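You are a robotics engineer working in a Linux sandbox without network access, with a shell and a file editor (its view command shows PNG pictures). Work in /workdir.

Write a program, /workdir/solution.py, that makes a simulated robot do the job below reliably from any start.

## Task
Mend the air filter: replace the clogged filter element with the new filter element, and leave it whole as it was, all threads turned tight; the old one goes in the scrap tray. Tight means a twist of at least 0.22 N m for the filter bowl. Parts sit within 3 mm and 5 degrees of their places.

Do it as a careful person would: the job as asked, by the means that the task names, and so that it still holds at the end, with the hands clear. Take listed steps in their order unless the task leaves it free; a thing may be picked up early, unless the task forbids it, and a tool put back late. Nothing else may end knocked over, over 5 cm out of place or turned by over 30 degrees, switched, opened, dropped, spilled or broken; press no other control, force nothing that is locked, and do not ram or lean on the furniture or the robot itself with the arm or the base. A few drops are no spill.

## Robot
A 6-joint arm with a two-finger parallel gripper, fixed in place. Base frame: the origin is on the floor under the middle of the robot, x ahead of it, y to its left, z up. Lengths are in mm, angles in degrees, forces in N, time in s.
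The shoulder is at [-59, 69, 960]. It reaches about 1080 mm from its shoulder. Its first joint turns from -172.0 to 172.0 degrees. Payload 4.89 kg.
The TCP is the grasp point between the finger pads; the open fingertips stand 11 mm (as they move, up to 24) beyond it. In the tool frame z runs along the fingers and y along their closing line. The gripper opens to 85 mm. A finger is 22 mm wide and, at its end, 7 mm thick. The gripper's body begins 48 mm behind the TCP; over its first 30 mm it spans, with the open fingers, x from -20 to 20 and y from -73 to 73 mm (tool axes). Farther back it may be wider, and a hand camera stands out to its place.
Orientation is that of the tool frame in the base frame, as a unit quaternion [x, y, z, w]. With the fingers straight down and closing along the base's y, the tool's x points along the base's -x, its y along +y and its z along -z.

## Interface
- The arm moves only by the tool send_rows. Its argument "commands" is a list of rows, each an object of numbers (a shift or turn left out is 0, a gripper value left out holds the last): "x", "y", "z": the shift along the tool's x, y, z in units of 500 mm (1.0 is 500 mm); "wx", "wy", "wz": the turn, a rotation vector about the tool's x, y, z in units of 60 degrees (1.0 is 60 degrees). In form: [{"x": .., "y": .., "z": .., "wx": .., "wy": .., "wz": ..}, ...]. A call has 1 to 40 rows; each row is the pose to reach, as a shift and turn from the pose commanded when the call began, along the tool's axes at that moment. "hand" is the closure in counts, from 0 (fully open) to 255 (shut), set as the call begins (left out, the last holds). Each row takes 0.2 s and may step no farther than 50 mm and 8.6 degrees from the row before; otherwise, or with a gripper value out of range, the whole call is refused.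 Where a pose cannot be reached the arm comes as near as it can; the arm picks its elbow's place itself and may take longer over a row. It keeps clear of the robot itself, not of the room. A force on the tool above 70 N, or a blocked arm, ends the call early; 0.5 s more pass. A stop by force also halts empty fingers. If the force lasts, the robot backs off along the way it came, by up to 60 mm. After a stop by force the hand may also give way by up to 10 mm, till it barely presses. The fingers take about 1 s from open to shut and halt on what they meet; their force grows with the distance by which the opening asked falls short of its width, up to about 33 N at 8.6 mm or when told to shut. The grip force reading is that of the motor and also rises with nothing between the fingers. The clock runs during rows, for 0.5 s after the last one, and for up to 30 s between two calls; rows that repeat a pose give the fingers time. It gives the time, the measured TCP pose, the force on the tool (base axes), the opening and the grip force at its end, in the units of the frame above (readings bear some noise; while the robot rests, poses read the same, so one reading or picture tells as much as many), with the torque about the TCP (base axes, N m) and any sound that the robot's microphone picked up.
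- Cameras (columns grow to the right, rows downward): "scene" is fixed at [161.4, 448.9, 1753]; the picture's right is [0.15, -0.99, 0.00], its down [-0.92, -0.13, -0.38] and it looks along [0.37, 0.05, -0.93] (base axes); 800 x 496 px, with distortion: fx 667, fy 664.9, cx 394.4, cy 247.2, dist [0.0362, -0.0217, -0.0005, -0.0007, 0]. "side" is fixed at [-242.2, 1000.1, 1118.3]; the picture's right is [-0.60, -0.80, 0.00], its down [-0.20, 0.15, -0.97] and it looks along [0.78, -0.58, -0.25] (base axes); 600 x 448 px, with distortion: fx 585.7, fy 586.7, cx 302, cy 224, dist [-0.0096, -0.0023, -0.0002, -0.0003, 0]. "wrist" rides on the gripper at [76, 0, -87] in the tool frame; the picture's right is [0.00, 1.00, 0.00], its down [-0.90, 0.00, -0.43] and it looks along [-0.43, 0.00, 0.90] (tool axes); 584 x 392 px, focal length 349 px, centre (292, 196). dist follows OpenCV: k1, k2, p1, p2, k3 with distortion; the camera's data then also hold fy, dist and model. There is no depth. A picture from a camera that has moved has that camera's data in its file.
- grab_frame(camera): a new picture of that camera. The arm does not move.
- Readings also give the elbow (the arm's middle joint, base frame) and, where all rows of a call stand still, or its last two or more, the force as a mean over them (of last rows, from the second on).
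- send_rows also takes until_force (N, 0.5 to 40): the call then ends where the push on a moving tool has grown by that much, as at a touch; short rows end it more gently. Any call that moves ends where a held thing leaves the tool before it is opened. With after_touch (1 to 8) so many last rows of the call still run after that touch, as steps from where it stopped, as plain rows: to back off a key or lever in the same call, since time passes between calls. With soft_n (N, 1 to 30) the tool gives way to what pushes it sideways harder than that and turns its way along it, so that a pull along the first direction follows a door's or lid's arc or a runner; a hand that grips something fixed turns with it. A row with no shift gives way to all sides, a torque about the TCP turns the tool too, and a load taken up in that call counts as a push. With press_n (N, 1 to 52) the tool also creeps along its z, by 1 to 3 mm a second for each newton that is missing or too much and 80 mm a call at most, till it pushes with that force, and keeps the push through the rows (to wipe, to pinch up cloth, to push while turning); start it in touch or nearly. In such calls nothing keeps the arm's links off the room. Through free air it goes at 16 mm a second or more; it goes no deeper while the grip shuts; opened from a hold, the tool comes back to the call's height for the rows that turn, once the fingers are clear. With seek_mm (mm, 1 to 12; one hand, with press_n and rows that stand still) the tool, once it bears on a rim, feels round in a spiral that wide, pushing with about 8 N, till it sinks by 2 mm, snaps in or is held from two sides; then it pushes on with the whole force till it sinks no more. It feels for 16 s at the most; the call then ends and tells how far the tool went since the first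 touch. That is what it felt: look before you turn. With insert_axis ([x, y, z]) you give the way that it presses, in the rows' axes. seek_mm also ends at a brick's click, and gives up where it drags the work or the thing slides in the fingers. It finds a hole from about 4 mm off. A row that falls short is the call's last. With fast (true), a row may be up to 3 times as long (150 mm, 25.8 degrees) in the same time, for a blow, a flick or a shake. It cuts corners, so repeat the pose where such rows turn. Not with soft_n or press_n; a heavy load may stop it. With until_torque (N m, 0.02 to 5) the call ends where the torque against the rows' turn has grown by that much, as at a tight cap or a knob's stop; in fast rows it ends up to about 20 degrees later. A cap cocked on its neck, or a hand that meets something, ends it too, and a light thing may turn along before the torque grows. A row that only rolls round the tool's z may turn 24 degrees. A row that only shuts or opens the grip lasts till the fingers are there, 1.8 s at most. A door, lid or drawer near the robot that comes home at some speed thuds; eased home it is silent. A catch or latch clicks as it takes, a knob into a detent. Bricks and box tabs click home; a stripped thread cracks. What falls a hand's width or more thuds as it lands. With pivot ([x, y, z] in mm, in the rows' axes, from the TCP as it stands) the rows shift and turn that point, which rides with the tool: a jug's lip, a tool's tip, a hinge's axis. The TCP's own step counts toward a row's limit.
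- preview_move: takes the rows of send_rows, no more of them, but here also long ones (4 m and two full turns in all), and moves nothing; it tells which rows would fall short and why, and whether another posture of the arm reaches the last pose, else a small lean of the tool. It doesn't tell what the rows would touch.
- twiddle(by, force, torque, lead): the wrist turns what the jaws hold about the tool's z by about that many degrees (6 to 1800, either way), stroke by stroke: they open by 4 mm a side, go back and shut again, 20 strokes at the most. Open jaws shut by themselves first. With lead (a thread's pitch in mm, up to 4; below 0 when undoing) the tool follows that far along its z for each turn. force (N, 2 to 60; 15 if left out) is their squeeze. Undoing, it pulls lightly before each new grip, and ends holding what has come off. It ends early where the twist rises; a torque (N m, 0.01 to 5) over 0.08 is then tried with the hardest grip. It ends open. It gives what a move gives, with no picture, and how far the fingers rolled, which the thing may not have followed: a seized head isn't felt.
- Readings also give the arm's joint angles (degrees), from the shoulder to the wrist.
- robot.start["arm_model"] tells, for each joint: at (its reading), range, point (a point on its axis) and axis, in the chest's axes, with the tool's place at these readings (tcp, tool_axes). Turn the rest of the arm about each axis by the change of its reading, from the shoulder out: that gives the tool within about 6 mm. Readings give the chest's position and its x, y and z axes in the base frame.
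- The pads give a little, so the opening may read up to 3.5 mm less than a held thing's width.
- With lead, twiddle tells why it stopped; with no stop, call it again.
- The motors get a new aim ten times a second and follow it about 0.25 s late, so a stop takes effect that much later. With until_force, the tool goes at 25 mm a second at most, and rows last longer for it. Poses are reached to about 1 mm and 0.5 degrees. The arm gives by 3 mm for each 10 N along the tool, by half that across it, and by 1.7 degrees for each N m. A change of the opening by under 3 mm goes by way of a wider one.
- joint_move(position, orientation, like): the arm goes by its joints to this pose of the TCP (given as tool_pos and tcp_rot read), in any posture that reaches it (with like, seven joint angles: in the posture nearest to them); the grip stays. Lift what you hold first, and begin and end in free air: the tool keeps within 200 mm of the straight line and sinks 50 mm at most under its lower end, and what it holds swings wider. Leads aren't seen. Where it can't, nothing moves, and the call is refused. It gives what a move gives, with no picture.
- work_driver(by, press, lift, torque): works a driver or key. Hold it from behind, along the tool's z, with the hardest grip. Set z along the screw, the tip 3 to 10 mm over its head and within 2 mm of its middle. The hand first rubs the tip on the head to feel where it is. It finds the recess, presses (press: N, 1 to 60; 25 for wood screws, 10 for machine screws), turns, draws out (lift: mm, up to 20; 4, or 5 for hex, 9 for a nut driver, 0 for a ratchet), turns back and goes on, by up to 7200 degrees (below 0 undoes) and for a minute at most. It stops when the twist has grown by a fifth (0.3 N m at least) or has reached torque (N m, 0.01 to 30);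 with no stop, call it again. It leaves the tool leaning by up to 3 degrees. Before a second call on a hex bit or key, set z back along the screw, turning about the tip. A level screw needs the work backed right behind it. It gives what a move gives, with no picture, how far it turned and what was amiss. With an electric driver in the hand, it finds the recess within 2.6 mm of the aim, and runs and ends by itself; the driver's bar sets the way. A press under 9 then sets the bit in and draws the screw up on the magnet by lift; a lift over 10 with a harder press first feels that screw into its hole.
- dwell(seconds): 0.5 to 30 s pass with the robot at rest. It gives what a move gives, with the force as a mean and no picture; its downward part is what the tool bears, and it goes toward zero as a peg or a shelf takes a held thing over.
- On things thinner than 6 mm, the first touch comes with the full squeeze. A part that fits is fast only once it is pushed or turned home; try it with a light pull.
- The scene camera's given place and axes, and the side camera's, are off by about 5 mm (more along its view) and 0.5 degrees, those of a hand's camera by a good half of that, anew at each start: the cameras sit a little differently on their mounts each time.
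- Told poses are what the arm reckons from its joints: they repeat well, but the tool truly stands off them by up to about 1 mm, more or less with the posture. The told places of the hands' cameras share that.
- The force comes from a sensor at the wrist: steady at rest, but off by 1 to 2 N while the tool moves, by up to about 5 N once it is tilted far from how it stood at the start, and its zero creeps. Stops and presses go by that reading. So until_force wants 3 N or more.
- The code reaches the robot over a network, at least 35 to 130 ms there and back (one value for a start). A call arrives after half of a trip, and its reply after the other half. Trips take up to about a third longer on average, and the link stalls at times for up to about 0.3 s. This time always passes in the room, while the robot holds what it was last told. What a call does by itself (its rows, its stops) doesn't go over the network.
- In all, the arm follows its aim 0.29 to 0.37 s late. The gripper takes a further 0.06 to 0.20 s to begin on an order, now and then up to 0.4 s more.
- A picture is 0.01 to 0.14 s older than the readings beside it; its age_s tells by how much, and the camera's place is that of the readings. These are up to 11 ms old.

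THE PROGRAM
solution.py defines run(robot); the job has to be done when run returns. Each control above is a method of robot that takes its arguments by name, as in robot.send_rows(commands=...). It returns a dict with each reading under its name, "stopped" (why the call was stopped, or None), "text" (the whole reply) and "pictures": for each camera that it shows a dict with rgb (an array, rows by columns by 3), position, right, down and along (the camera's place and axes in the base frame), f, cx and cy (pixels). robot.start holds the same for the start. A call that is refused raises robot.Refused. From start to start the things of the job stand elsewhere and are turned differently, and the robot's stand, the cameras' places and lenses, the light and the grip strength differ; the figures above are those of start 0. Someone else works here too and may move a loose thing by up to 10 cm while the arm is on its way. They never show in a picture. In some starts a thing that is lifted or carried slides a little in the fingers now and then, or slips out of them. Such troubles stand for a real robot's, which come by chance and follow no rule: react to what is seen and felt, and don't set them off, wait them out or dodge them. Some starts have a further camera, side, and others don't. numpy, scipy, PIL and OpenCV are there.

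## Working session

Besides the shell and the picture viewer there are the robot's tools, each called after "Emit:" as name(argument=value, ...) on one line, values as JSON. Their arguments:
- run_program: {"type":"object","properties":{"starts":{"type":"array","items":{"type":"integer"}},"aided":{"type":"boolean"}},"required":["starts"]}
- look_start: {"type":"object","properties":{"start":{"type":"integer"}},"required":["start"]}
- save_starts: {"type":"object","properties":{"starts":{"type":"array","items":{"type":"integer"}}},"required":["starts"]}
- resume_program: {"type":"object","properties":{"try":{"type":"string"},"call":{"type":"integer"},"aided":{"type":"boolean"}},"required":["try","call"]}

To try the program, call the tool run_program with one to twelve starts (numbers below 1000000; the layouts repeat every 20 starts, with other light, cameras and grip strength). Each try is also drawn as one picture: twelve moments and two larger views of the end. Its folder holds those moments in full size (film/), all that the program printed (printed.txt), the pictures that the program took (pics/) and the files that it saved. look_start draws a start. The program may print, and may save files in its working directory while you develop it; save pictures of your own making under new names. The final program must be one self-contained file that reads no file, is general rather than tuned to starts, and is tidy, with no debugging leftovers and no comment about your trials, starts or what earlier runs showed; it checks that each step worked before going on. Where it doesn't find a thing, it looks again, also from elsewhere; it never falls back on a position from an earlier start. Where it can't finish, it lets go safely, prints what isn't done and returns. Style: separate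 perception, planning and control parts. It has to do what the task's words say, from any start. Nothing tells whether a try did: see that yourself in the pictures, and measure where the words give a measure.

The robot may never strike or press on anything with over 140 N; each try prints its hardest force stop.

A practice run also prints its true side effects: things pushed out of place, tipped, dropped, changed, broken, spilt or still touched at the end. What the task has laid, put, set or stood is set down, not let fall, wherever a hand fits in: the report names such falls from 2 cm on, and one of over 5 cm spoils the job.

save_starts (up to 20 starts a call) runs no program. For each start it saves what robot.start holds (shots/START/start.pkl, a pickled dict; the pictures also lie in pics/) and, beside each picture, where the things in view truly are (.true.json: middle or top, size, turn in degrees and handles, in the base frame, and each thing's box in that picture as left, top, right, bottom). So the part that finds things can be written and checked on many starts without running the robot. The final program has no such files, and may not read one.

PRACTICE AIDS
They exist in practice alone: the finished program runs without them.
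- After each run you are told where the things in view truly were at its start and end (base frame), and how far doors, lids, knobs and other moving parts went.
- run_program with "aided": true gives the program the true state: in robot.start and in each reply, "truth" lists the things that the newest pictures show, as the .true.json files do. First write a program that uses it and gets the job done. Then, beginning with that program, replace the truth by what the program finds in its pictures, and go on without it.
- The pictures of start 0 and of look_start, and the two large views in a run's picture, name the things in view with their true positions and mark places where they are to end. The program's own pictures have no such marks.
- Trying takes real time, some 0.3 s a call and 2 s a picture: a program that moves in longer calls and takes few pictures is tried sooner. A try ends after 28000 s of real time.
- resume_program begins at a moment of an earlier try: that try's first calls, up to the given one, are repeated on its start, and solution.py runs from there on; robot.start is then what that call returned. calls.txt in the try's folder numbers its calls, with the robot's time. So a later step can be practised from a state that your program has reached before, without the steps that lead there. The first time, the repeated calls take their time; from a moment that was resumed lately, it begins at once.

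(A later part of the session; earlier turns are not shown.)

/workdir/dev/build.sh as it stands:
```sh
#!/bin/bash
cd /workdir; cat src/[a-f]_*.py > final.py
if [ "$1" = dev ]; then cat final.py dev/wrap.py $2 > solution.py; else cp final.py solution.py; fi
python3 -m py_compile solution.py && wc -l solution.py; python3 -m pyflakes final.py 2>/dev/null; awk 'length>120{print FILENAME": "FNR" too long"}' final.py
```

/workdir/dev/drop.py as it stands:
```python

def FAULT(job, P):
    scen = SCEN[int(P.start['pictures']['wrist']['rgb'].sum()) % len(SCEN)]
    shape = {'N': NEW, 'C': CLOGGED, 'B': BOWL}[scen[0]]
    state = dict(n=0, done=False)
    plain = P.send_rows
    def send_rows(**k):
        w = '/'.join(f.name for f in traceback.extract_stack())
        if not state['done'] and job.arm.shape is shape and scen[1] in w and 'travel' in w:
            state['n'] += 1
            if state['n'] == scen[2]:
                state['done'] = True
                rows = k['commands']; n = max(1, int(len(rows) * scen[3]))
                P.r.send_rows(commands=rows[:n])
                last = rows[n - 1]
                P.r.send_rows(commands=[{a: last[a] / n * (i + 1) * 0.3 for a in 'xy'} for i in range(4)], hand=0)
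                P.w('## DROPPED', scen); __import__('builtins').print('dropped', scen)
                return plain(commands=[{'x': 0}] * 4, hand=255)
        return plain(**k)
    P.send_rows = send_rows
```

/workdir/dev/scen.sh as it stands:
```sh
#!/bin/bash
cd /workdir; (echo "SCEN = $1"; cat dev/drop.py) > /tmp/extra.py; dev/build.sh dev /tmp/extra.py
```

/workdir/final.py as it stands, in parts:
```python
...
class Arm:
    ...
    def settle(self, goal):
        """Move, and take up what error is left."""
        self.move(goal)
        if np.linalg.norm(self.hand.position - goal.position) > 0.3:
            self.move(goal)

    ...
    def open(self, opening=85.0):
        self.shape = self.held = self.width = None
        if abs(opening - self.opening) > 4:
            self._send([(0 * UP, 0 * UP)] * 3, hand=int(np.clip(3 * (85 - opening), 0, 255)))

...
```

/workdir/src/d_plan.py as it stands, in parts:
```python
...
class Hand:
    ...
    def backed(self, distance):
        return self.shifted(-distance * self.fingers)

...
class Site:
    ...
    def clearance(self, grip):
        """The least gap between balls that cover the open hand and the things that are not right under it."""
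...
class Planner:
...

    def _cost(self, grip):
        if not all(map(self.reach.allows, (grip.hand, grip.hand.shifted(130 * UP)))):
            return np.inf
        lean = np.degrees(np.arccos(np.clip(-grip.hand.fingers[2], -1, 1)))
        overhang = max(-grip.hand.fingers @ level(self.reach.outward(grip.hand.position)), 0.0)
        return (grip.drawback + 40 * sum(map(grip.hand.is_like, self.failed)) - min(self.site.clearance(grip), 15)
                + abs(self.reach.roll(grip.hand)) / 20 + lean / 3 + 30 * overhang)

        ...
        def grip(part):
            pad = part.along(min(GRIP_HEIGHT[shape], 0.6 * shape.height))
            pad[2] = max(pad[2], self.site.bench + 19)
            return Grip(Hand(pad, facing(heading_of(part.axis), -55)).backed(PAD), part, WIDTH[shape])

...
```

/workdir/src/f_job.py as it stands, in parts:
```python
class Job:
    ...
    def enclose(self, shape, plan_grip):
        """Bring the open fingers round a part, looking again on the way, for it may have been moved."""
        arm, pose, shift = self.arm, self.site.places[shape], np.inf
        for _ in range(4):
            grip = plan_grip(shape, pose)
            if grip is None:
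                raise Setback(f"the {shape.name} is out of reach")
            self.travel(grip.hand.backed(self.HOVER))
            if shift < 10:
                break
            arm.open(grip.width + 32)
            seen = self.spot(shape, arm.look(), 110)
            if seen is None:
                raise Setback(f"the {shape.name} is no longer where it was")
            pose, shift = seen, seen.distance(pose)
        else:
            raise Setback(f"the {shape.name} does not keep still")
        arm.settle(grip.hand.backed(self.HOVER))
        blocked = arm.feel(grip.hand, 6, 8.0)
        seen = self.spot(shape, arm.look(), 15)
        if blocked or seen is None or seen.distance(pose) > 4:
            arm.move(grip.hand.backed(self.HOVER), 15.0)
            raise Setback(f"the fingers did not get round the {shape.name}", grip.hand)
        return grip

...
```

```bash
cd /workdir && grep -n -A60 'DROPPED' runs/020_start42/trace.txt | cut -c1-230 | head -110
```

```text
121:## DROPPED ('C', 'scrap_old', 2, 0.4)
122-201 scrap_old_element/locate_scrap_tray/look_at/travel/move/send_rows n=4 p=[452.5, 600.0, 900.7] j6=3.0 F=[0.8, 0.1, -0.6] Tz=-0.01 w=0.0 
123-## Setback: the clogged element has slipped out of the fingers.
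124-203 recover/open/send_rows n=3 p=[452.5, 600.0, 900.8] j6=3.0 F=[0.4, 0.1, 0.0] Tz=0.01 w=85.3 
125-## Next: pick up what has fallen.
126-209 pick_up_fallen/fetch/locate/look_at/travel/feel/send_rows n=3 p=[451.0, 598.2, 888.5] j6=-0.1 F=[0.9, 0.0, 0.0] Tz=0.03 w=85.3 
127-PIC 19 pick_up_fallen/fetch/locate/look_at/look {'newt': ([589.0, 615.0, 764.0], 0), 'filb': ([491.0, 345.0, 787.0], 0), 'clo ': ([499.0, 595.0, 755.0], 90)}
128-    find_parts clogged element: None 0.4s
129-212 _up_fallen/fetch/locate/search/overviews/look_at/travel/move/send_rows n=7 p=[429.5, 576.5, 1089.1] j6=0.2 F=[0.4, 1.7, -0.5] Tz=0.02 w=85.3 
130-PIC 20 pick_up_fallen/fetch/locate/search/overviews/look_at/look {'newt': ([589.0, 615.0, 764.0], 0), 'filb': ([491.0, 345.0, 787.0], 0), 'clo ': ([499.0, 595.0, 755.0], 90)}
131-    find_parts clogged element: None 1.4s
132-    find_parts clogged element: None 0.8s
133-    find_parts clogged element: foot [484.5 330.7 749.8] tilt 76.9 score 0.45 err [  -4.3 -247.8   -0.7] 6.7s
134-224 k_up_fallen/fetch/locate/search/identify/look_at/travel/move/send_rows n=14 p=[461.4, 354.1, 1088.3] j6=73.4 F=[-0.1, 0.7, -0.1] Tz=0.0 w=85.3 
135-PIC 21 pick_up_fallen/fetch/locate/search/identify/look_at/look {'newt': ([589.0, 615.0, 764.0], 0), 'filb': ([491.0, 345.0, 787.0], 0), 'clo ': ([499.0, 595.0, 755.0], 90)}
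136-228 _up_fallen/fetch/locate/search/overviews/look_at/travel/move/send_rows n=14 p=[351.6, 460.2, 1088.8] j6=-0.1 F=[0.9, -0.1, -0.6] Tz=0.0 w=85.3 
137-PIC 22 pick_up_fallen/fetch/locate/search/overviews/look_at/look {'newt': ([589.0, 615.0, 764.0], 0), 'filb': ([491.0, 345.0, 787.0], 0), 'clo ': ([499.0, 595.0, 755.0], 90)}
138-    find_parts clogged element: None 1.6s
139-    find_parts clogged element: None 0.6s
140-    find_parts clogged element: foot [493.1 575.5 754.6] tilt 86.3 score 0.67 err [-1.5 -0.1  0.9] 7.0s
141-240 k_up_fallen/fetch/locate/search/identify/look_at/travel/move/send_rows n=11 p=[463.9, 590.7, 1089.3] j6=72.5 F=[-0.1, -0.1, -0.9] Tz=0.0 w=85.3 
142-PIC 23 pick_up_fallen/fetch/locate/search/identify/look_at/look {'newt': ([589.0, 615.0, 764.0], 0), 'filb': ([491.0, 345.0, 787.0], 0), 'clo ': ([499.0, 595.0, 755.0], 90)}
143-243 _fallen/fetch/locate_free_spot/overviews/look_at/travel/move/send_rows n=10 p=[464.0, 485.4, 1089.2] j6=0.0 F=[0.1, 0.9, -0.9] Tz=0.03 w=85.3 
144-PIC 24 pick_up_fallen/fetch/locate_free_spot/overviews/look_at/look {'newt': ([589.0, 615.0, 764.0], 0), 'filb': ([491.0, 345.0, 787.0], 0), 'clo ': ([499.0, 595.0, 755.0], 90)}
145-244 _fallen/fetch/locate_free_spot/overviews/look_at/travel/move/send_rows n=6 p=[372.0, 378.8, 1089.0] j6=-0.2 F=[0.7, 0.3, -0.2] Tz=0.03 w=85.3 
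146-PIC 25 pick_up_fallen/fetch/locate_free_spot/overviews/look_at/look {'newt': ([589.0, 615.0, 764.0], 0), 'filb': ([491.0, 345.0, 787.0], 0), 'clo ': ([499.0, 595.0, 755.0], 90)}
147-248 pick_up_fallen/fetch/locate/look_at/travel/move/send_rows n=11 p=[498.4, 593.8, 884.5] j6=0.4 F=[0.5, 0.1, -0.1] Tz=0.02 w=85.3 
148-249 pick_up_fallen/fetch/locate/look_at/travel/feel/send_rows n=2 p=[496.4, 594.1, 883.6] j6=0.0 F=[1.0, -0.5, -0.6] Tz=0.01 w=85.3 
149-PIC 26 pick_up_fallen/fetch/locate/look_at/look {'newt': ([589.0, 615.0, 764.0], 0), 'filb': ([491.0, 345.0, 787.0], 0), 'clo ': ([499.0, 595.0, 755.0], 90)}
150-    find_parts clogged element: foot [493.1 575.6 753.8] tilt 87.2 score 0.61 err [-0.9 -0.  -0.2] 0.6s
151-254 pick_up_fallen/fetch/take/enclose/travel/move/send_rows n=21 p=[498.3, 594.5, 884.5] j6=147.4 F=[0.4, 0.2, -0.5] Tz=0.01 w=85.3 
152-257 pick_up_fallen/fetch/take/enclose/travel/feel/send_rows n=7 p=[497.8, 595.1, 829.8] j6=147.4 F=[-0.2, 0.2, -0.2] Tz=0.06 w=85.3 
153-259 pick_up_fallen/fetch/take/enclose/open/send_rows n=3 p=[497.8, 595.1, 829.8] j6=147.4 F=[0.2, 0.3, 0.2] Tz=0.05 w=62.3 
154-PIC 27 pick_up_fallen/fetch/take/enclose/look {'newt': ([589.0, 615.0, 764.0], 0), 'filb': ([491.0, 345.0, 787.0], 0), 'clo ': ([499.0, 595.0, 755.0], 90)}
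155-    find_parts clogged element: None 0.3s
156-260 pick_up_fallen/fetch/take/enclose/settle/move/send_rows n=2 p=[498.8, 595.5, 831.2] j6=148.5 F=[0.2, -0.1, -0.2] Tz=0.01 w=62.3 
157-261 pick_up_fallen/fetch/take/enclose/settle/move/send_rows n=2 p=[498.0, 596.6, 830.5] j6=148.2 F=[0.1, 0.5, -0.7] Tz=0.03 w=62.3 
158-265 pick_up_fallen/fetch/take/enclose/feel/send_rows n=9 p=[498.7, 596.3, 778.3] j6=148.1 F=[0.5, 0.8, 0.9] Tz=0.01 w=62.3 ['stopped in row 9: the force on the tool changed by as much as was aske']
159-PIC 28 pick_up_fallen/fetch/take/enclose/look {'newt': ([589.0, 615.0, 764.0], 0), 'filb': ([491.0, 345.0, 787.0], 0), 'clo ': ([499.0, 595.0, 755.0], 90)}
160-    find_parts clogged element: foot [493.2 576.8 755.1] tilt 90.2 score 0.44 err [-0.7  1.1  0. ] 0.1s
161-266 pick_up_fallen/fetch/take/enclose/move/send_rows n=5 p=[498.6, 596.2, 830.7] j6=148.1 F=[0.5, 0.5, -0.4] Tz=0.0 w=62.3 
162-## Setback: the fingers did not get round the clogged element.
163-## Next: pick up what has fallen.
164-268 pick_up_fallen/fetch/locate/look_at/travel/move/send_rows n=3 p=[498.4, 596.5, 884.7] j6=148.1 F=[0.8, 0.1, -0.4] Tz=0.01 w=62.3 
165-273 pick_up_fallen/fetch/locate/look_at/travel/move/send_rows n=21 p=[496.6, 594.4, 884.5] j6=0.2 F=[0.5, 0.1, -0.4] Tz=0.03 w=62.3 
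166-274 pick_up_fallen/fetch/locate/look_at/open/send_rows n=3 p=[496.5, 594.5, 884.6] j6=0.1 F=[0.7, 0.4, -1.0] Tz=0.02 w=85.3 
167-PIC 29 pick_up_fallen/fetch/locate/look_at/look {'newt': ([589.0, 615.0, 764.0], 0), 'filb': ([491.0, 345.0, 787.0], 0), 'clo ': ([499.0, 595.0, 755.0], 90)}
168-    find_parts clogged element: None 0.6s
169-277 _fallen/fetch/locate_free_spot/overviews/look_at/travel/move/send_rows n=8 p=[463.2, 483.9, 1088.7] j6=-0.3 F=[-0.1, 0.8, -0.7] Tz=0.04 w=85.3 
170-PIC 30 pick_up_fallen/fetch/locate_free_spot/overviews/look_at/look {'newt': ([589.0, 615.0, 764.0], 0), 'filb': ([491.0, 345.0, 787.0], 0), 'clo ': ([499.0, 595.0, 755.0], 90)}
171-279 _fallen/fetch/locate_free_spot/overviews/look_at/travel/move/send_rows n=5 p=[371.9, 379.6, 1089.2] j6=0.1 F=[0.5, 0.9, 0.2] Tz=0.02 w=85.3 
172-PIC 31 pick_up_fallen/fetch/locate_free_spot/overviews/look_at/look {'newt': ([589.0, 615.0, 764.0], 0), 'filb': ([491.0, 345.0, 787.0], 0), 'clo ': ([499.0, 595.0, 755.0], 90)}
173-282 pick_up_fallen/fetch/locate/look_at/travel/move/send_rows n=11 p=[495.0, 592.9, 884.6] j6=0.0 F=[0.3, 0.1, -1.2] Tz=0.02 w=85.3 
174-PIC 32 pick_up_fallen/fetch/locate/look_at/look {'newt': ([589.0, 615.0, 764.0], 0), 'filb': ([491.0, 345.0, 787.0], 0), 'clo ': ([499.0, 595.0, 755.0], 90)}
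175-    find_parts clogged element: foot [493.2 575.6 754.1] tilt 87.9 score 0.58 err [-1.  -0.1 -0.2] 0.5s
176-285 pick_up_fallen/fetch/take/enclose/travel/move/send_rows n=9 p=[498.2, 595.0, 884.8] j6=57.2 F=[0.7, 0.2, -1.5] Tz=0.01 w=85.3 
177-287 pick_up_fallen/fetch/take/enclose/travel/feel/send_rows n=6 p=[498.4, 594.7, 844.3] j6=57.2 F=[0.7, 0.7, -0.2] Tz=0.02 w=85.3 
178-289 pick_up_fallen/fetch/take/enclose/open/send_rows n=3 p=[498.3, 594.7, 844.3] j6=57.3 F=[0.4, 0.5, 0.4] Tz=0.0 w=72.4 
179-PIC 33 pick_up_fallen/fetch/take/enclose/look {'newt': ([589.0, 615.0, 764.0], 0), 'filb': ([491.0, 345.0, 787.0], 0), 'clo ': ([499.0, 595.0, 755.0], 90)}
180-    find_parts clogged element: foot [491.9 575.5 755.8] tilt 90.9 score 0.49 err [-1.8 -0.3  0.5] 0.5s
181-291 pick_up_fallen/fetch/take/enclose/settle/move/send_rows n=2 p=[497.2, 594.7, 844.3] j6=58.7 F=[0.7, 0.7, -0.7] Tz=0.02 w=72.4 
```

View /workdir/runs/020_start42/film.png

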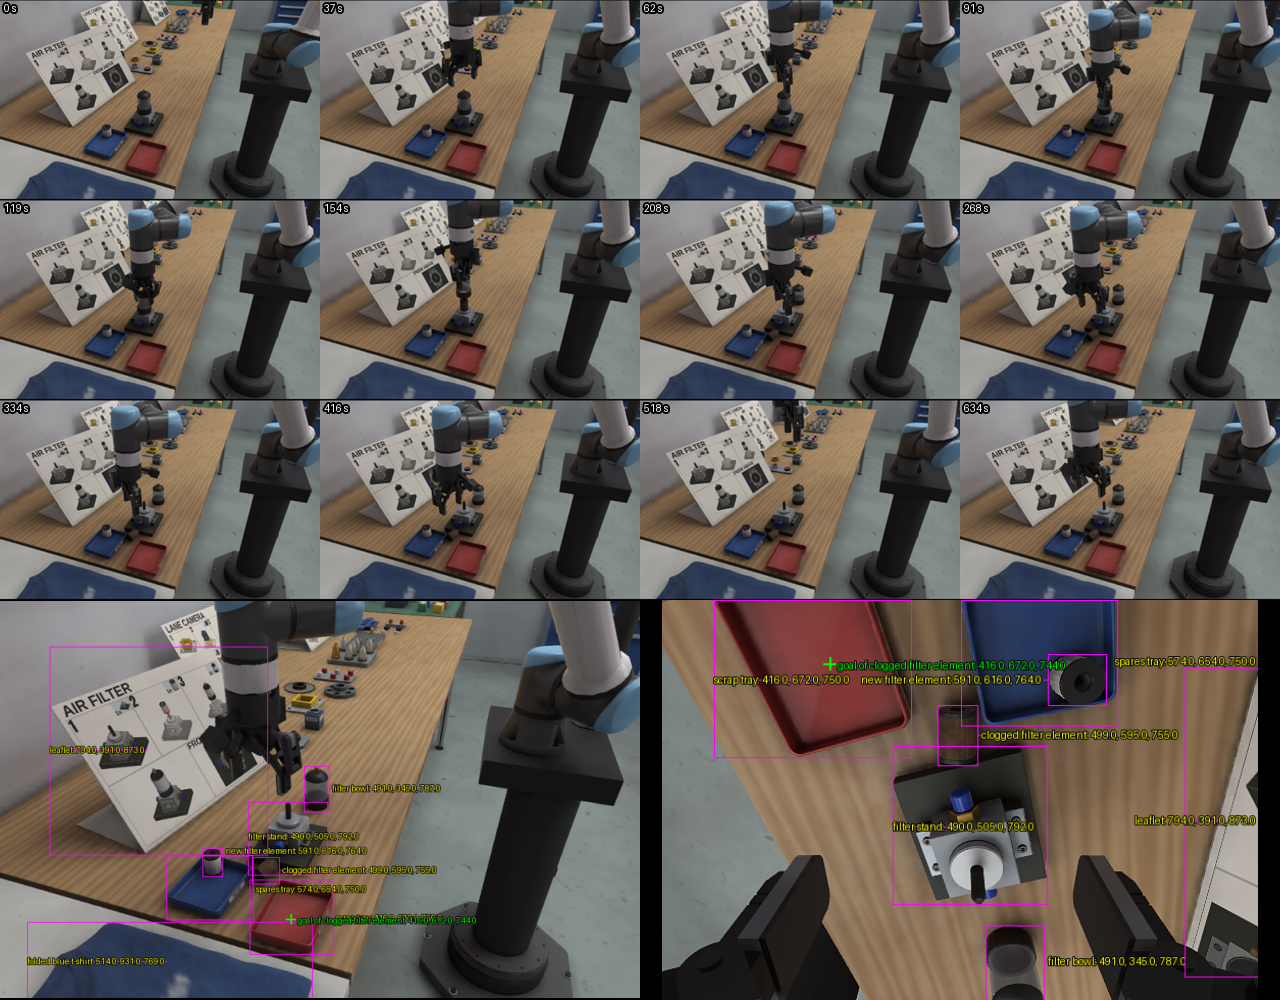

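```bash
cd /workdir && awk '/DROPPED/{f=1} f' runs/020_start42/trace.txt | grep -E 'take/enclose/feel|Setback|enclose/open|close/send' | cut -c1-200 | head -50
```

```text
## Setback: the clogged element has slipped out of the fingers.
259 pick_up_fallen/fetch/take/enclose/open/send_rows n=3 p=[497.8, 595.1, 829.8] j6=147.4 F=[0.2, 0.3, 0.2] Tz=0.05 w=62.3 
265 pick_up_fallen/fetch/take/enclose/feel/send_rows n=9 p=[498.7, 596.3, 778.3] j6=148.1 F=[0.5, 0.8, 0.9] Tz=0.01 w=62.3 ['stopped in row 9: the force on the tool changed by as much as was aske']
## Setback: the fingers did not get round the clogged element.
289 pick_up_fallen/fetch/take/enclose/open/send_rows n=3 p=[498.3, 594.7, 844.3] j6=57.3 F=[0.4, 0.5, 0.4] Tz=0.0 w=72.4 
294 pick_up_fallen/fetch/take/enclose/feel/send_rows n=9 p=[497.4, 595.0, 801.6] j6=58.8 F=[0.4, 0.3, 1.5] Tz=0.02 w=72.4 ['stopped in row 8: the force on the tool changed by as much as was aske']
## Setback: the fingers did not get round the clogged element.
318 pick_up_fallen/fetch/take/enclose/open/send_rows n=3 p=[497.9, 595.5, 829.7] j6=147.1 F=[0.2, 0.6, -0.8] Tz=0.03 w=62.3 
324 pick_up_fallen/fetch/take/enclose/feel/send_rows n=9 p=[498.4, 595.5, 778.3] j6=148.1 F=[0.4, 1.1, 0.0] Tz=0.02 w=62.3 ['stopped in row 9: the force on the tool changed by as much as was aske']
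## Setback: the fingers did not get round the clogged element.
349 pick_up_fallen/fetch/take/enclose/open/send_rows n=3 p=[497.9, 595.5, 845.0] j6=57.1 F=[-0.3, 0.8, -0.7] Tz=0.04 w=72.4 
354 pick_up_fallen/fetch/take/enclose/feel/send_rows n=9 p=[497.3, 594.8, 801.3] j6=58.8 F=[0.4, 0.5, 2.1] Tz=0.01 w=72.4 ['stopped in row 8: the force on the tool changed by as much as was aske']
## Setback: the fingers did not get round the clogged element.
379 pick_up_fallen/fetch/take/enclose/open/send_rows n=3 p=[497.8, 594.7, 830.3] j6=146.7 F=[0.3, -0.3, 0.2] Tz=0.01 w=62.3 
385 pick_up_fallen/fetch/take/enclose/feel/send_rows n=9 p=[498.0, 595.6, 778.2] j6=147.9 F=[-0.3, 0.6, 0.9] Tz=0.05 w=62.3 ['stopped in row 9: the force on the tool changed by as much as was aske']
## Setback: the fingers did not get round the clogged element.
409 pick_up_fallen/fetch/take/enclose/open/send_rows n=3 p=[497.9, 594.9, 844.4] j6=57.4 F=[-0.2, 0.4, -0.7] Tz=0.04 w=72.4 
413 pick_up_fallen/fetch/take/enclose/feel/send_rows n=9 p=[497.1, 594.8, 801.2] j6=58.4 F=[0.5, 0.7, 1.8] Tz=0.0 w=72.4 ['stopped in row 8: the force on the tool changed by as much as was aske']
## Setback: the fingers did not get round the clogged element.
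438 pick_up_fallen/fetch/take/enclose/open/send_rows n=3 p=[497.2, 595.1, 830.7] j6=147.3 F=[0.1, 0.5, 0.4] Tz=0.03 w=62.3 
443 pick_up_fallen/fetch/take/enclose/feel/send_rows n=9 p=[497.9, 596.0, 778.4] j6=148.3 F=[0.3, 0.3, 1.1] Tz=0.04 w=62.3 ['stopped in row 9: the force on the tool changed by as much as was aske']
## Setback: the fingers did not get round the clogged element.
468 pick_up_fallen/fetch/take/enclose/open/send_rows n=3 p=[498.6, 595.2, 843.8] j6=57.4 F=[0.4, 0.1, -0.2] Tz=0.04 w=72.4 
474 pick_up_fallen/fetch/take/enclose/feel/send_rows n=9 p=[497.9, 595.2, 801.2] j6=58.5 F=[-0.6, 0.2, 0.6] Tz=0.04 w=72.4 ['stopped in row 8: the force on the tool changed by as much as was aske']
## Setback: the fingers did not get round the clogged element.
500 pick_up_fallen/fetch/take/enclose/open/send_rows n=3 p=[498.0, 595.1, 830.6] j6=147.2 F=[0.0, 0.4, -0.5] Tz=0.05 w=62.3 
505 pick_up_fallen/fetch/take/enclose/feel/send_rows n=9 p=[498.1, 596.0, 778.1] j6=148.3 F=[0.4, 1.0, -0.3] Tz=0.0 w=62.3 ['stopped in row 9: the force on the tool changed by as much as was aske']
## Setback: the fingers did not get round the clogged element.
530 pick_up_fallen/fetch/take/enclose/open/send_rows n=3 p=[497.2, 595.1, 844.4] j6=57.5 F=[0.4, 0.9, -0.2] Tz=0.02 w=72.4 
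535 pick_up_fallen/fetch/take/enclose/feel/send_rows n=9 p=[496.7, 595.0, 801.3] j6=59.2 F=[0.6, 0.5, 2.1] Tz=0.04 w=72.4 ['stopped in row 8: the force on the tool changed by as much as was aske']
## Setback: the fingers did not get round the clogged element.
560 pick_up_fallen/fetch/take/enclose/open/send_rows n=3 p=[498.6, 595.4, 829.5] j6=146.8 F=[0.1, 0.5, 0.2] Tz=0.05 w=62.3 
566 pick_up_fallen/fetch/take/enclose/feel/send_rows n=9 p=[498.5, 595.8, 778.2] j6=148.0 F=[0.2, 1.0, 0.9] Tz=0.03 w=62.3 ['stopped in row 9: the force on the tool changed by as much as was aske']
## Setback: the fingers did not get round the clogged element.
590 pick_up_fallen/fetch/take/enclose/open/send_rows n=3 p=[498.1, 595.0, 844.6] j6=58.0 F=[0.4, 0.6, -0.4] Tz=0.03 w=72.4 
596 pick_up_fallen/fetch/take/enclose/feel/send_rows n=9 p=[497.4, 595.3, 801.3] j6=58.0 F=[0.5, 0.0, 1.9] Tz=0.01 w=72.4 ['stopped in row 8: the force on the tool changed by as much as was aske']
## Setback: the fingers did not get round the clogged element.
623 pick_up_fallen/fetch/take/enclose/open/send_rows n=3 p=[498.0, 595.2, 828.7] j6=147.2 F=[0.1, 0.6, -0.1] Tz=0.03 w=62.3 
629 pick_up_fallen/fetch/take/enclose/feel/send_rows n=9 p=[498.5, 595.6, 778.2] j6=148.2 F=[-0.1, 1.3, 2.2] Tz=0.02 w=62.3 ['stopped in row 9: the force on the tool changed by as much as was aske']
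## Setback: the fingers did not get round the clogged element.
```

```bash
cd /workdir && python3 - <<'EOF'
p='src/d_plan.py'
s=open(p).read()
old="""    def _cost(self, grip):
"""
new="""    def failures(self, grip):
        return sum(map(grip.hand.is_like, self.failed))

    def _cost(self, grip):
"""
assert old in s
s=s.replace(old,new)
old="""        return (grip.drawback + 40 * sum(map(grip.hand.is_like, self.failed)) - min(self.site.clearance(grip), 15)
"""
new="""        return (grip.drawback + 40 * self.failures(grip) - min(self.site.clearance(grip), 15)
"""
assert old in s
open(p,'w').write(s.replace(old,new))
p='src/f_job.py'
s=open(p).read()
old="""        arm.settle(grip.hand.backed(self.HOVER))
        blocked"""
new="""        if self.planner.failures(grip):
            arm.open(grip.width + 8)
        arm.settle(grip.hand.backed(self.HOVER))
        blocked"""
assert old in s
s=s.replace(old,new)
old='''        """Bring the open fingers round a part, looking again on the way, for it may have been moved."""
'''
new='''        """Bring the open fingers round a part, looking again on the way, for it may have been moved.

        Where they have been blocked before, they open no wider than they must.
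        """
'''
assert old in s
open(p,'w').write(s.replace(old,new))
EOF
dev/scen.sh "[('C','scrap_old',2,0.4)]"
```

```text
1474 solution.py
```

Emit:
run_program(starts=[42,22,2], aided=true)

```text
start 42: the program ran to its end; ended at 773 s after 344 calls; force stops 0; side effects: none; picture: runs/021_start42/film.png
truly, at the start (base frame, mm): new filter element middle [589.0, 615.0, 764.0], turned 170.0 degrees; filter bowl middle [490.0, 505.0, 847.0], turned -90.0 degrees; clogged filter element middle [490.0, 505.0, 830.0], turned -90.0 degrees; scrap tray top [415.0, 670.0, 744.0], turned -90.0 degrees; filter stand middle [490.0, 505.0, 792.0], turned -90.0 degrees
truly, at the end (base frame, mm): new filter element middle [490.0, 505.0, 830.0], turned 163.0 degrees; filter bowl middle [490.0, 505.0, 847.0], turned 180.0 degrees; clogged filter element middle [415.0, 671.0, 764.0], turned -142.0 degrees; scrap tray top [415.0, 670.0, 744.0], turned -90.0 degrees; scrap tray middle [415.0, 670.0, 750.0], turned -90.0 degrees; filter stand middle [490.0, 505.0, 792.0], turned -90.0 degrees; spares tray middle [572.0, 653.0, 750.0], turned -93.0 degrees; folded blue t-shirt middle [514.0, 931.0, 769.0], turned -89.0 degrees; folded blue t-shirt middle [531.0, 936.0, 749.0], turned -91.0 degrees
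dropped ('C', 'scrap_old', 2, 0.4)
Setback: the clogged element has slipped out of the fingers.
The bowl is tight at 0.42 N m.
The air filter is mended.

start 22: the program ran to its end; ended at 486 s after 239 calls; force stops 0; side effects: none; picture: runs/021_start22/film.png
truly, at the start (base frame, mm): new filter element middle [589.0, 615.0, 764.0], turned 170.0 degrees; filter bowl middle [490.0, 505.0, 847.0], turned -90.0 degrees; clogged filter element middle [490.0, 505.0, 830.0], turned -90.0 degrees; scrap tray top [415.0, 670.0, 744.0], turned -90.0 degrees
truly, at the end (base frame, mm): new filter element middle [490.0, 505.0, 830.0], turned 169.0 degrees; filter bowl middle [490.0, 505.0, 847.0], turned 178.0 degrees; clogged filter element middle [415.0, 670.0, 764.0], turned -142.0 degrees; scrap tray top [415.0, 670.0, 744.0], turned -90.0 degrees; scrap tray middle [415.0, 670.0, 750.0], turned -90.0 degrees; filter stand middle [490.0, 505.0, 792.0], turned -90.0 degrees; spares tray middle [572.0, 653.0, 750.0], turned -93.0 degrees; folded blue t-shirt middle [514.0, 931.0, 769.0], turned -89.0 degrees; folded blue t-shirt middle [531.0, 936.0, 749.0], turned -91.0 degrees
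dropped ('C', 'scrap_old', 2, 0.4)
Setback: the clogged element has slipped out of the fingers.
The bowl is tight at 0.37 N m.
The air filter is mended.

start 2: the program ran to its end; ended at 527 s after 266 calls; force stops 0; side effects: none; picture: runs/021_start2/film.png
truly, at the start (base frame, mm): new filter element middle [589.0, 615.0, 764.0], turned 170.0 degrees; filter bowl middle [490.0, 505.0, 847.0], turned -90.0 degrees; clogged filter element middle [490.0, 505.0, 830.0], turned -90.0 degrees; scrap tray top [415.0, 670.0, 744.0], turned -90.0 degrees; camera body middle [630.0, -35.0, 766.0], turned -90.0 degrees; red filter middle [646.0, 80.0, 753.0], turned -90.0 degrees; extension tube middle [720.0, 80.0, 756.0], turned -90.0 degrees; optics holder middle [720.0, 80.0, 745.0], turned -90.0 degrees; camera lens middle [794.0, 80.0, 789.0], turned -90.0 degrees; lock ring middle [770.0, -35.0, 746.0], turned -90.0 degrees
truly, at the end (base frame, mm): new filter element middle [490.0, 505.0, 830.0], turned 173.0 degrees; filter bowl middle [490.0, 505.0, 847.0], turned -179.0 degrees; clogged filter element middle [416.0, 673.0, 764.0], turned 154.0 degrees; scrap tray top [415.0, 673.0, 744.0], turned -88.0 degrees; scrap tray middle [415.0, 673.0, 750.0], turned -88.0 degrees; filter stand middle [490.0, 505.0, 792.0], turned -90.0 degrees; spares tray middle [572.0, 653.0, 750.0], turned -93.0 degrees; folded blue t-shirt middle [514.0, 931.0, 769.0], turned -89.0 degrees; folded blue t-shirt middle [531.0, 936.0, 749.0], turned -91.0 degrees
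dropped ('C', 'scrap_old', 2, 0.4)
Setback: the clogged element has slipped out of the fingers.
The bowl is tight at 0.38 N m.
The air filter is mended.
```

```bash
cd /workdir && dev/build.sh && cmp solution.py final.py && grep -nE 'truth|SCEN|FAULT|open\(.*["'"'"']w|pickle|trace' solution.py; ls runs | sed 's/.*start//' | sort -nu | tr '\n' ' '
```

```text
1396 solution.py
0 1 2 3 4 5 6 7 8 9 10 11 12 13 14 15 16 17 18 19 20 21 22 23 24 25 26 27 28 29 30 31 32 33 34 35 36 37 38 39 40 41 42 43 44 45 46 47 48 49 50 51 52 53 54 55 56 57 58 59 60 61 62 63 
```

Emit:
run_program(starts=[100,121,142,163,184,205,226,247,268,289,310,331])

```text
start 100: the program ran to its end; ended at 431 s after 214 calls; force stops 0; side effects: none; picture: runs/022_start100/film.png
truly, at the start (base frame, mm): new filter element middle [622.0, 714.0, 764.0], turned -21.0 degrees; filter bowl middle [540.0, 555.0, 847.0], turned -90.0 degrees; clogged filter element middle [540.0, 555.0, 830.0], turned -90.0 degrees; scrap tray top [465.0, 720.0, 744.0], turned -90.0 degrees; red filter middle [696.0, 130.0, 753.0], turned -90.0 degrees; camera body middle [680.0, 15.0, 766.0], turned -90.0 degrees; extension tube middle [770.0, 130.0, 756.0], turned -90.0 degrees; optics holder middle [770.0, 130.0, 745.0], turned -90.0 degrees; camera lens middle [844.0, 130.0, 789.0], turned -90.0 degrees; lock ring middle [820.0, 15.0, 746.0], turned -90.0 degrees
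truly, at the end (base frame, mm): new filter element middle [540.0, 555.0, 830.0], turned -42.0 degrees; filter bowl middle [540.0, 555.0, 847.0], turned 179.0 degrees; clogged filter element middle [465.0, 721.0, 764.0], turned -84.0 degrees; scrap tray top [465.0, 720.0, 744.0], turned -90.0 degrees; scrap tray middle [465.0, 720.0, 750.0], turned -90.0 degrees; spares tray middle [592.0, 729.0, 750.0], turned -91.0 degrees; filter stand middle [540.0, 555.0, 792.0], turned -90.0 degrees; folded blue t-shirt middle [563.0, 981.0, 769.0], turned -89.0 degrees; folded blue t-shirt middle [580.0, 986.0, 749.0], turned -91.0 degrees
Next: find the filter.
Next: find the new element and the scrap tray.
Next: take off the bowl.
Next: put the clogged element in the scrap tray.
Next: fit the new element.
Next: put the bowl back on.
Next: screw the bowl tight.
The bowl is tight at 0.37 N m.
Next: check the scrap tray.
The air filter is mended.

start 121: the program ran to its end; ended at 409 s after 213 calls; force stops 0; side effects: none; picture: runs/022_start121/film.png
truly, at the start (base frame, mm): new filter element middle [524.0, 676.0, 764.0], turned 151.0 degrees; filter bowl middle [440.0, 505.0, 847.0], turned -90.0 degrees; clogged filter element middle [440.0, 505.0, 830.0], turned -90.0 degrees; scrap tray top [365.0, 670.0, 744.0], turned -90.0 degrees; filter stand middle [440.0, 505.0, 792.0], turned -90.0 degrees; scrap tray middle [365.0, 670.0, 750.0], turned -90.0 degrees
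truly, at the end (base frame, mm): new filter element middle [440.0, 506.0, 830.0], turned 150.0 degrees; filter bowl middle [440.0, 505.0, 847.0], turned -180.0 degrees; clogged filter element middle [366.0, 667.0, 764.0], turned -77.0 degrees; scrap tray top [365.0, 670.0, 744.0], turned -90.0 degrees; scrap tray middle [365.0, 670.0, 750.0], turned -90.0 degrees; filter stand middle [440.0, 505.0, 792.0], turned -90.0 degrees; spares tray middle [556.0, 664.0, 750.0], turned -79.0 degrees; folded blue t-shirt middle [464.0, 931.0, 769.0], turned -89.0 degrees; folded blue t-shirt middle [481.0, 936.0, 749.0], turned -91.0 degrees
Next: find the filter.
Next: find the new element and the scrap tray.
Next: take off the bowl.
Next: put the clogged element in the scrap tray.
Next: fit the new element.
Next: put the bowl back on.
Next: screw the bowl tight.
The bowl is tight at 0.36 N m.
Next: check the scrap tray.
The air filter is mended.

start 142: the program ran to its end; ended at 411 s after 208 calls; force stops 0; side effects: none; picture: runs/022_start142/film.png
truly, at the start (base frame, mm): new filter element middle [589.0, 615.0, 764.0], turned 170.0 degrees; filter bowl middle [490.0, 505.0, 847.0], turned -90.0 degrees; clogged filter element middle [490.0, 505.0, 830.0], turned -90.0 degrees; scrap tray top [415.0, 670.0, 744.0], turned -90.0 degrees; filter stand middle [490.0, 505.0, 792.0], turned -90.0 degrees
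truly, at the end (base frame, mm): new filter element middle [490.0, 505.0, 830.0], turned 169.0 degrees; filter bowl middle [490.0, 505.0, 847.0], turned 179.0 degrees; clogged filter element middle [416.0, 671.0, 764.0], turned -76.0 degrees; scrap tray top [415.0, 670.0, 744.0], turned -90.0 degrees; scrap tray middle [415.0, 670.0, 750.0], turned -90.0 degrees; filter stand middle [490.0, 505.0, 792.0], turned -90.0 degrees; spares tray middle [572.0, 653.0, 750.0], turned -93.0 degrees; folded blue t-shirt middle [514.0, 931.0, 769.0], turned -89.0 degrees; folded blue t-shirt middle [531.0, 936.0, 749.0], turned -91.0 degrees
Next: find the filter.
Next: find the new element and the scrap tray.
Next: take off the bowl.
Next: put the clogged element in the scrap tray.
Next: fit the new element.
Next: put the bowl back on.
Next: screw the bowl tight.
The bowl is tight at 0.40 N m.
Next: check the scrap tray.
The air filter is mended.

start 163: the program ran to its end; ended at 473 s after 233 calls; force stops 0; side effects: none; picture: runs/022_start163/film.png
truly, at the start (base frame, mm): new filter element middle [543.0, 622.0, 764.0], turned 96.0 degrees; filter bowl middle [390.0, 505.0, 847.0], turned -90.0 degrees; clogged filter element middle [390.0, 505.0, 830.0], turned -90.0 degrees; scrap tray top [315.0, 670.0, 744.0], turned -90.0 degrees; filter stand middle [390.0, 505.0, 792.0], turned -90.0 degrees; red filter middle [546.0, 80.0, 753.0], turned -90.0 degrees
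truly, at the end (base frame, mm): new filter element middle [390.0, 505.0, 830.0], turned 92.0 degrees; filter bowl middle [390.0, 505.0, 847.0], turned -177.0 degrees; clogged filter element middle [315.0, 670.0, 764.0], turned -77.0 degrees; scrap tray top [315.0, 670.0, 744.0], turned -90.0 degrees; scrap tray middle [315.0, 670.0, 750.0], turned -90.0 degrees; filter stand middle [390.0, 505.0, 792.0], turned -90.0 degrees; spares tray middle [513.0, 580.0, 750.0], turned -89.0 degrees; folded blue t-shirt middle [414.0, 931.0, 769.0], turned -89.0 degrees; folded blue t-shirt middle [431.0, 936.0, 749.0], turned -91.0 degrees
Next: find the filter.
Next: find the new element and the scrap tray.
Next: take off the bowl.
Next: put the clogged element in the scrap tray.
Next: fit the new element.
Setback: the fingers did not get round the new element.
Next: fit the new element.
Next: put the bowl back on.
Next: screw the bowl tight.
The bowl is tight at 0.40 N m.
Next: check the scrap tray.
The air filter is mended.

start 184: the program ran to its end; ended at 422 s after 209 calls; force stops 0; side effects: none; picture: runs/022_start184/film.png
truly, at the start (base frame, mm): new filter element middle [459.0, 656.0, 764.0], turned -53.0 degrees; filter bowl middle [390.0, 505.0, 847.0], turned -90.0 degrees; clogged filter element middle [390.0, 505.0, 830.0], turned -90.0 degrees; scrap tray top [315.0, 670.0, 744.0], turned -90.0 degrees
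truly, at the end (base frame, mm): new filter element middle [390.0, 505.0, 830.0], turned -60.0 degrees; filter bowl middle [390.0, 505.0, 847.0], turned -174.0 degrees; clogged filter element middle [316.0, 670.0, 764.0], turned -76.0 degrees; scrap tray top [315.0, 670.0, 744.0], turned -90.0 degrees; scrap tray middle [315.0, 670.0, 750.0], turned -90.0 degrees; filter stand middle [390.0, 505.0, 792.0], turned -90.0 degrees; spares tray middle [473.0, 672.0, 750.0], turned -82.0 degrees; folded blue t-shirt middle [414.0, 931.0, 769.0], turned -89.0 degrees; folded blue t-shirt middle [431.0, 936.0, 749.0], turned -91.0 degrees
Next: find the filter.
Next: find the new element and the scrap tray.
Next: take off the bowl.
Next: put the clogged element in the scrap tray.
Next: fit the new element.
Next: put the bowl back on.
Next: screw the bowl tight.
The bowl is tight at 0.35 N m.
Next: check the scrap tray.
The air filter is mended.

start 205: the program ran to its end; ended at 425 s after 212 calls; force stops 0; side effects: none; picture: runs/022_start205/film.png
truly, at the start (base frame, mm): new filter element middle [631.0, 739.0, 764.0], turned 114.0 degrees; filter bowl middle [540.0, 555.0, 847.0], turned -90.0 degrees; clogged filter element middle [540.0, 555.0, 830.0], turned -90.0 degrees; scrap tray top [465.0, 720.0, 744.0], turned -90.0 degrees; red filter middle [696.0, 130.0, 753.0], turned -90.0 degrees; camera body middle [680.0, 15.0, 766.0], turned -90.0 degrees; extension tube middle [770.0, 130.0, 756.0], turned -90.0 degrees; optics holder middle [770.0, 130.0, 745.0], turned -90.0 degrees; camera lens middle [844.0, 130.0, 789.0], turned -90.0 degrees; lock ring middle [820.0, 15.0, 746.0], turned -90.0 degrees
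truly, at the end (base frame, mm): new filter element middle [540.0, 555.0, 830.0], turned 109.0 degrees; filter bowl middle [540.0, 555.0, 847.0], turned 178.0 degrees; clogged filter element middle [466.0, 718.0, 764.0], turned -77.0 degrees; scrap tray top [465.0, 720.0, 744.0], turned -90.0 degrees; scrap tray middle [465.0, 720.0, 750.0], turned -90.0 degrees; spares tray middle [610.0, 712.0, 750.0], turned -99.0 degrees; filter stand middle [540.0, 555.0, 792.0], turned -90.0 degrees; folded blue t-shirt middle [563.0, 981.0, 769.0], turned -89.0 degrees; folded blue t-shirt middle [580.0, 986.0, 749.0], turned -91.0 degrees
Next: find the filter.
Next: find the new element and the scrap tray.
Next: take off the bowl.
Next: put the clogged element in the scrap tray.
Next: fit the new element.
Next: put the bowl back on.
Next: screw the bowl tight.
The bowl is tight at 0.35 N m.
Next: check the scrap tray.
The air filter is mended.

start 226: the program ran to its end; ended at 437 s after 211 calls; force stops 0; side effects: none; picture: runs/022_start226/film.png
truly, at the start (base frame, mm): new filter element middle [639.0, 626.0, 764.0], turned 81.0 degrees; filter bowl middle [540.0, 505.0, 847.0], turned -90.0 degrees; clogged filter element middle [540.0, 505.0, 830.0], turned -90.0 degrees; scrap tray top [465.0, 670.0, 744.0], turned -90.0 degrees
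truly, at the end (base frame, mm): new filter element middle [540.0, 505.0, 830.0], turned 79.0 degrees; filter bowl middle [540.0, 505.0, 847.0], turned 179.0 degrees; clogged filter element middle [466.0, 671.0, 764.0], turned -76.0 degrees; scrap tray top [465.0, 670.0, 744.0], turned -90.0 degrees; scrap tray middle [465.0, 670.0, 750.0], turned -90.0 degrees; filter stand middle [540.0, 505.0, 792.0], turned -90.0 degrees; spares tray middle [628.0, 668.0, 750.0], turned -92.0 degrees; folded blue t-shirt middle [563.0, 931.0, 769.0], turned -89.0 degrees; folded blue t-shirt middle [580.0, 936.0, 749.0], turned -91.0 degrees
Next: find the filter.
Next: find the new element and the scrap tray.
Next: take off the bowl.
Next: put the clogged element in the scrap tray.
Next: fit the new element.
Next: put the bowl back on.
Next: screw the bowl tight.
The bowl is tight at 0.37 N m.
Next: check the scrap tray.
The air filter is mended.

start 247: the program ran to its end; ended at 423 s after 216 calls; force stops 0; side effects: none; picture: runs/022_start247/film.png
truly, at the start (base frame, mm): new filter element middle [475.0, 579.0, 764.0], turned -37.0 degrees; filter bowl middle [440.0, 405.0, 847.0], turned -90.0 degrees; clogged filter element middle [440.0, 405.0, 830.0], turned -90.0 degrees; scrap tray top [365.0, 570.0, 744.0], turned -90.0 degrees; red filter middle [596.0, -20.0, 753.0], turned -90.0 degrees; camera lens middle [744.0, -20.0, 789.0], turned -90.0 degrees; extension tube middle [670.0, -20.0, 756.0], turned -90.0 degrees; optics holder middle [670.0, -20.0, 745.0], turned -90.0 degrees; leaflet middle [727.0, 279.0, 873.0], turned -83.0 degrees; camera body middle [580.0, -135.0, 766.0], turned -90.0 degrees; lock ring middle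 [720.0, -135.0, 746.0], turned -90.0 degrees
truly, at the end (base frame, mm): new filter element middle [440.0, 405.0, 830.0], turned -45.0 degrees; filter bowl middle [440.0, 405.0, 847.0], turned 175.0 degrees; clogged filter element middle [365.0, 571.0, 764.0], turned -80.0 degrees; scrap tray top [365.0, 570.0, 744.0], turned -90.0 degrees; scrap tray middle [365.0, 570.0, 750.0], turned -90.0 degrees; spares tray middle [502.0, 572.0, 750.0], turned -93.0 degrees; filter stand middle [440.0, 405.0, 792.0], turned -90.0 degrees; folded blue t-shirt middle [463.0, 831.0, 769.0], turned -89.0 degrees; folded blue t-shirt middle [480.0, 836.0, 749.0], turned -91.0 degrees
Next: find the filter.
Next: find the new element and the scrap tray.
Next: take off the bowl.
Next: put the clogged element in the scrap tray.
Next: fit the new element.
Next: put the bowl back on.
Next: screw the bowl tight.
The bowl is tight at 0.36 N m.
Next: check the scrap tray.
The air filter is mended.

start 268: the program ran to its end; ended at 458 s after 227 calls; force stops 0; side effects: none; picture: runs/022_start268/film.png
truly, at the start (base frame, mm): new filter element middle [602.0, 637.0, 764.0], turned 152.0 degrees; filter bowl middle [540.0, 455.0, 847.0], turned -90.0 degrees; clogged filter element middle [540.0, 455.0, 830.0], turned -90.0 degrees; scrap tray top [465.0, 620.0, 744.0], turned -90.0 degrees
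truly, at the end (base frame, mm): new filter element middle [540.0, 455.0, 830.0], turned 143.0 degrees; filter bowl middle [540.0, 455.0, 847.0], turned 104.0 degrees; clogged filter element middle [466.0, 618.0, 764.0], turned -75.0 degrees; scrap tray top [465.0, 620.0, 744.0], turned -90.0 degrees; scrap tray middle [465.0, 620.0, 750.0], turned -90.0 degrees; filter stand middle [540.0, 455.0, 792.0], turned -90.0 degrees; spares tray middle [634.0, 624.0, 750.0], turned -86.0 degrees; folded blue t-shirt middle [564.0, 881.0, 769.0], turned -89.0 degrees; folded blue t-shirt middle [581.0, 886.0, 749.0], turned -91.0 degrees
Next: find the filter.
Next: find the new element and the scrap tray.
Next: take off the bowl.
Next: put the clogged element in the scrap tray.
Next: fit the new element.
Next: put the bowl back on.
Next: screw the bowl tight.
The bowl is tight at 0.38 N m.
Next: check the scrap tray.
The air filter is mended.

start 289: the program ran to its end; ended at 442 s after 210 calls; force stops 0; side effects: none; picture: runs/022_start289/film.png
truly, at the start (base frame, mm): new filter element middle [504.0, 716.0, 764.0], turned -23.0 degrees; filter bowl middle [440.0, 505.0, 847.0], turned -90.0 degrees; clogged filter element middle [440.0, 505.0, 830.0], turned -90.0 degrees; scrap tray top [365.0, 670.0, 744.0], turned -90.0 degrees; red filter middle [596.0, 80.0, 753.0], turned -90.0 degrees; camera body middle [580.0, -35.0, 766.0], turned -90.0 degrees; extension tube middle [670.0, 80.0, 756.0], turned -90.0 degrees; camera lens middle [744.0, 80.0, 789.0], turned -90.0 degrees; optics holder middle [670.0, 80.0, 745.0], turned -90.0 degrees; lock ring middle [720.0, -35.0, 746.0], turned -90.0 degrees
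truly, at the end (base frame, mm): new filter element middle [440.0, 505.0, 830.0], turned -32.0 degrees; filter bowl middle [440.0, 505.0, 847.0], turned 125.0 degrees; clogged filter element middle [365.0, 671.0, 764.0], turned -76.0 degrees; scrap tray top [365.0, 670.0, 744.0], turned -90.0 degrees; scrap tray middle [365.0, 670.0, 750.0], turned -90.0 degrees; spares tray middle [489.0, 676.0, 750.0], turned -95.0 degrees; filter stand middle [440.0, 505.0, 792.0], turned -90.0 degrees; folded blue t-shirt middle [463.0, 931.0, 769.0], turned -89.0 degrees; folded blue t-shirt middle [480.0, 936.0, 749.0], turned -91.0 degrees
Next: find the filter.
Next: find the new element and the scrap tray.
Next: take off the bowl.
Next: put the clogged element in the scrap tray.
Next: fit the new element.
Next: put the bowl back on.
Next: screw the bowl tight.
The bowl is tight at 0.37 N m.
Next: check the scrap tray.
The air filter is mended.

start 310: the program ran to its end; ended at 423 s after 217 calls; force stops 0; side effects: none; picture: runs/022_start310/film.png
truly, at the start (base frame, mm): new filter element middle [497.0, 636.0, 764.0], turned -7.0 degrees; filter bowl middle [440.0, 505.0, 847.0], turned -90.0 degrees; clogged filter element middle [440.0, 505.0, 830.0], turned -90.0 degrees; scrap tray top [365.0, 670.0, 744.0], turned -90.0 degrees
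truly, at the end (base frame, mm): new filter element middle [439.0, 505.0, 830.0], turned -10.0 degrees; filter bowl middle [440.0, 505.0, 847.0], turned -179.0 degrees; clogged filter element middle [365.0, 671.0, 764.0], turned -76.0 degrees; scrap tray top [365.0, 670.0, 744.0], turned -90.0 degrees; scrap tray middle [365.0, 670.0, 750.0], turned -90.0 degrees; spares tray middle [505.0, 665.0, 750.0], turned -80.0 degrees; filter stand middle [440.0, 505.0, 792.0], turned -90.0 degrees; folded blue t-shirt middle [464.0, 931.0, 769.0], turned -89.0 degrees; folded blue t-shirt middle [481.0, 936.0, 749.0], turned -91.0 degrees
Next: find the filter.
Next: find the new element and the scrap tray.
Next: take off the bowl.
Next: put the clogged element in the scrap tray.
Next: fit the new element.
Next: put the bowl back on.
Next: screw the bowl tight.
The bowl is tight at 0.35 N m.
Next: check the scrap tray.
The air filter is mended.

start 331: the program ran to its end; ended at 420 s after 211 calls; force stops 0; side effects: none; picture: runs/022_start331/film.png
truly, at the start (base frame, mm): new filter element middle [506.0, 687.0, 764.0], turned 78.0 degrees; filter bowl middle [390.0, 505.0, 847.0], turned -90.0 degrees; clogged filter element middle [390.0, 505.0, 830.0], turned -90.0 degrees; scrap tray top [315.0, 670.0, 744.0], turned -90.0 degrees; leaflet middle [693.0, 464.0, 873.0], turned -93.0 degrees; filter stand middle [390.0, 505.0, 792.0], turned -90.0 degrees; red filter middle [546.0, 80.0, 753.0], turned -90.0 degrees; extension tube middle [620.0, 80.0, 756.0], turned -90.0 degrees; optics holder middle [620.0, 80.0, 745.0], turned -90.0 degrees; camera lens middle [694.0, 80.0, 789.0], turned -90.0 degrees
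truly, at the end (base frame, mm): new filter element middle [390.0, 506.0, 830.0], turned 74.0 degrees; filter bowl middle [390.0, 505.0, 847.0], turned -178.0 degrees; clogged filter element middle [316.0, 671.0, 764.0], turned -76.0 degrees; scrap tray top [315.0, 670.0, 744.0], turned -90.0 degrees; scrap tray middle [315.0, 670.0, 750.0], turned -90.0 degrees; filter stand middle [390.0, 505.0, 792.0], turned -90.0 degrees; spares tray middle [482.0, 657.0, 750.0], turned -90.0 degrees; folded blue t-shirt middle [413.0, 931.0, 769.0], turned -89.0 degrees; folded blue t-shirt middle [430.0, 936.0, 749.0], turned -91.0 degrees
Next: find the filter.
Next: find the new element and the scrap tray.
Next: take off the bowl.
Next: put the clogged element in the scrap tray.
Next: fit the new element.
Next: put the bowl back on.
Next: screw the bowl tight.
The bowl is tight at 0.37 N m.
Next: check the scrap tray.
The air filter is mended.
```

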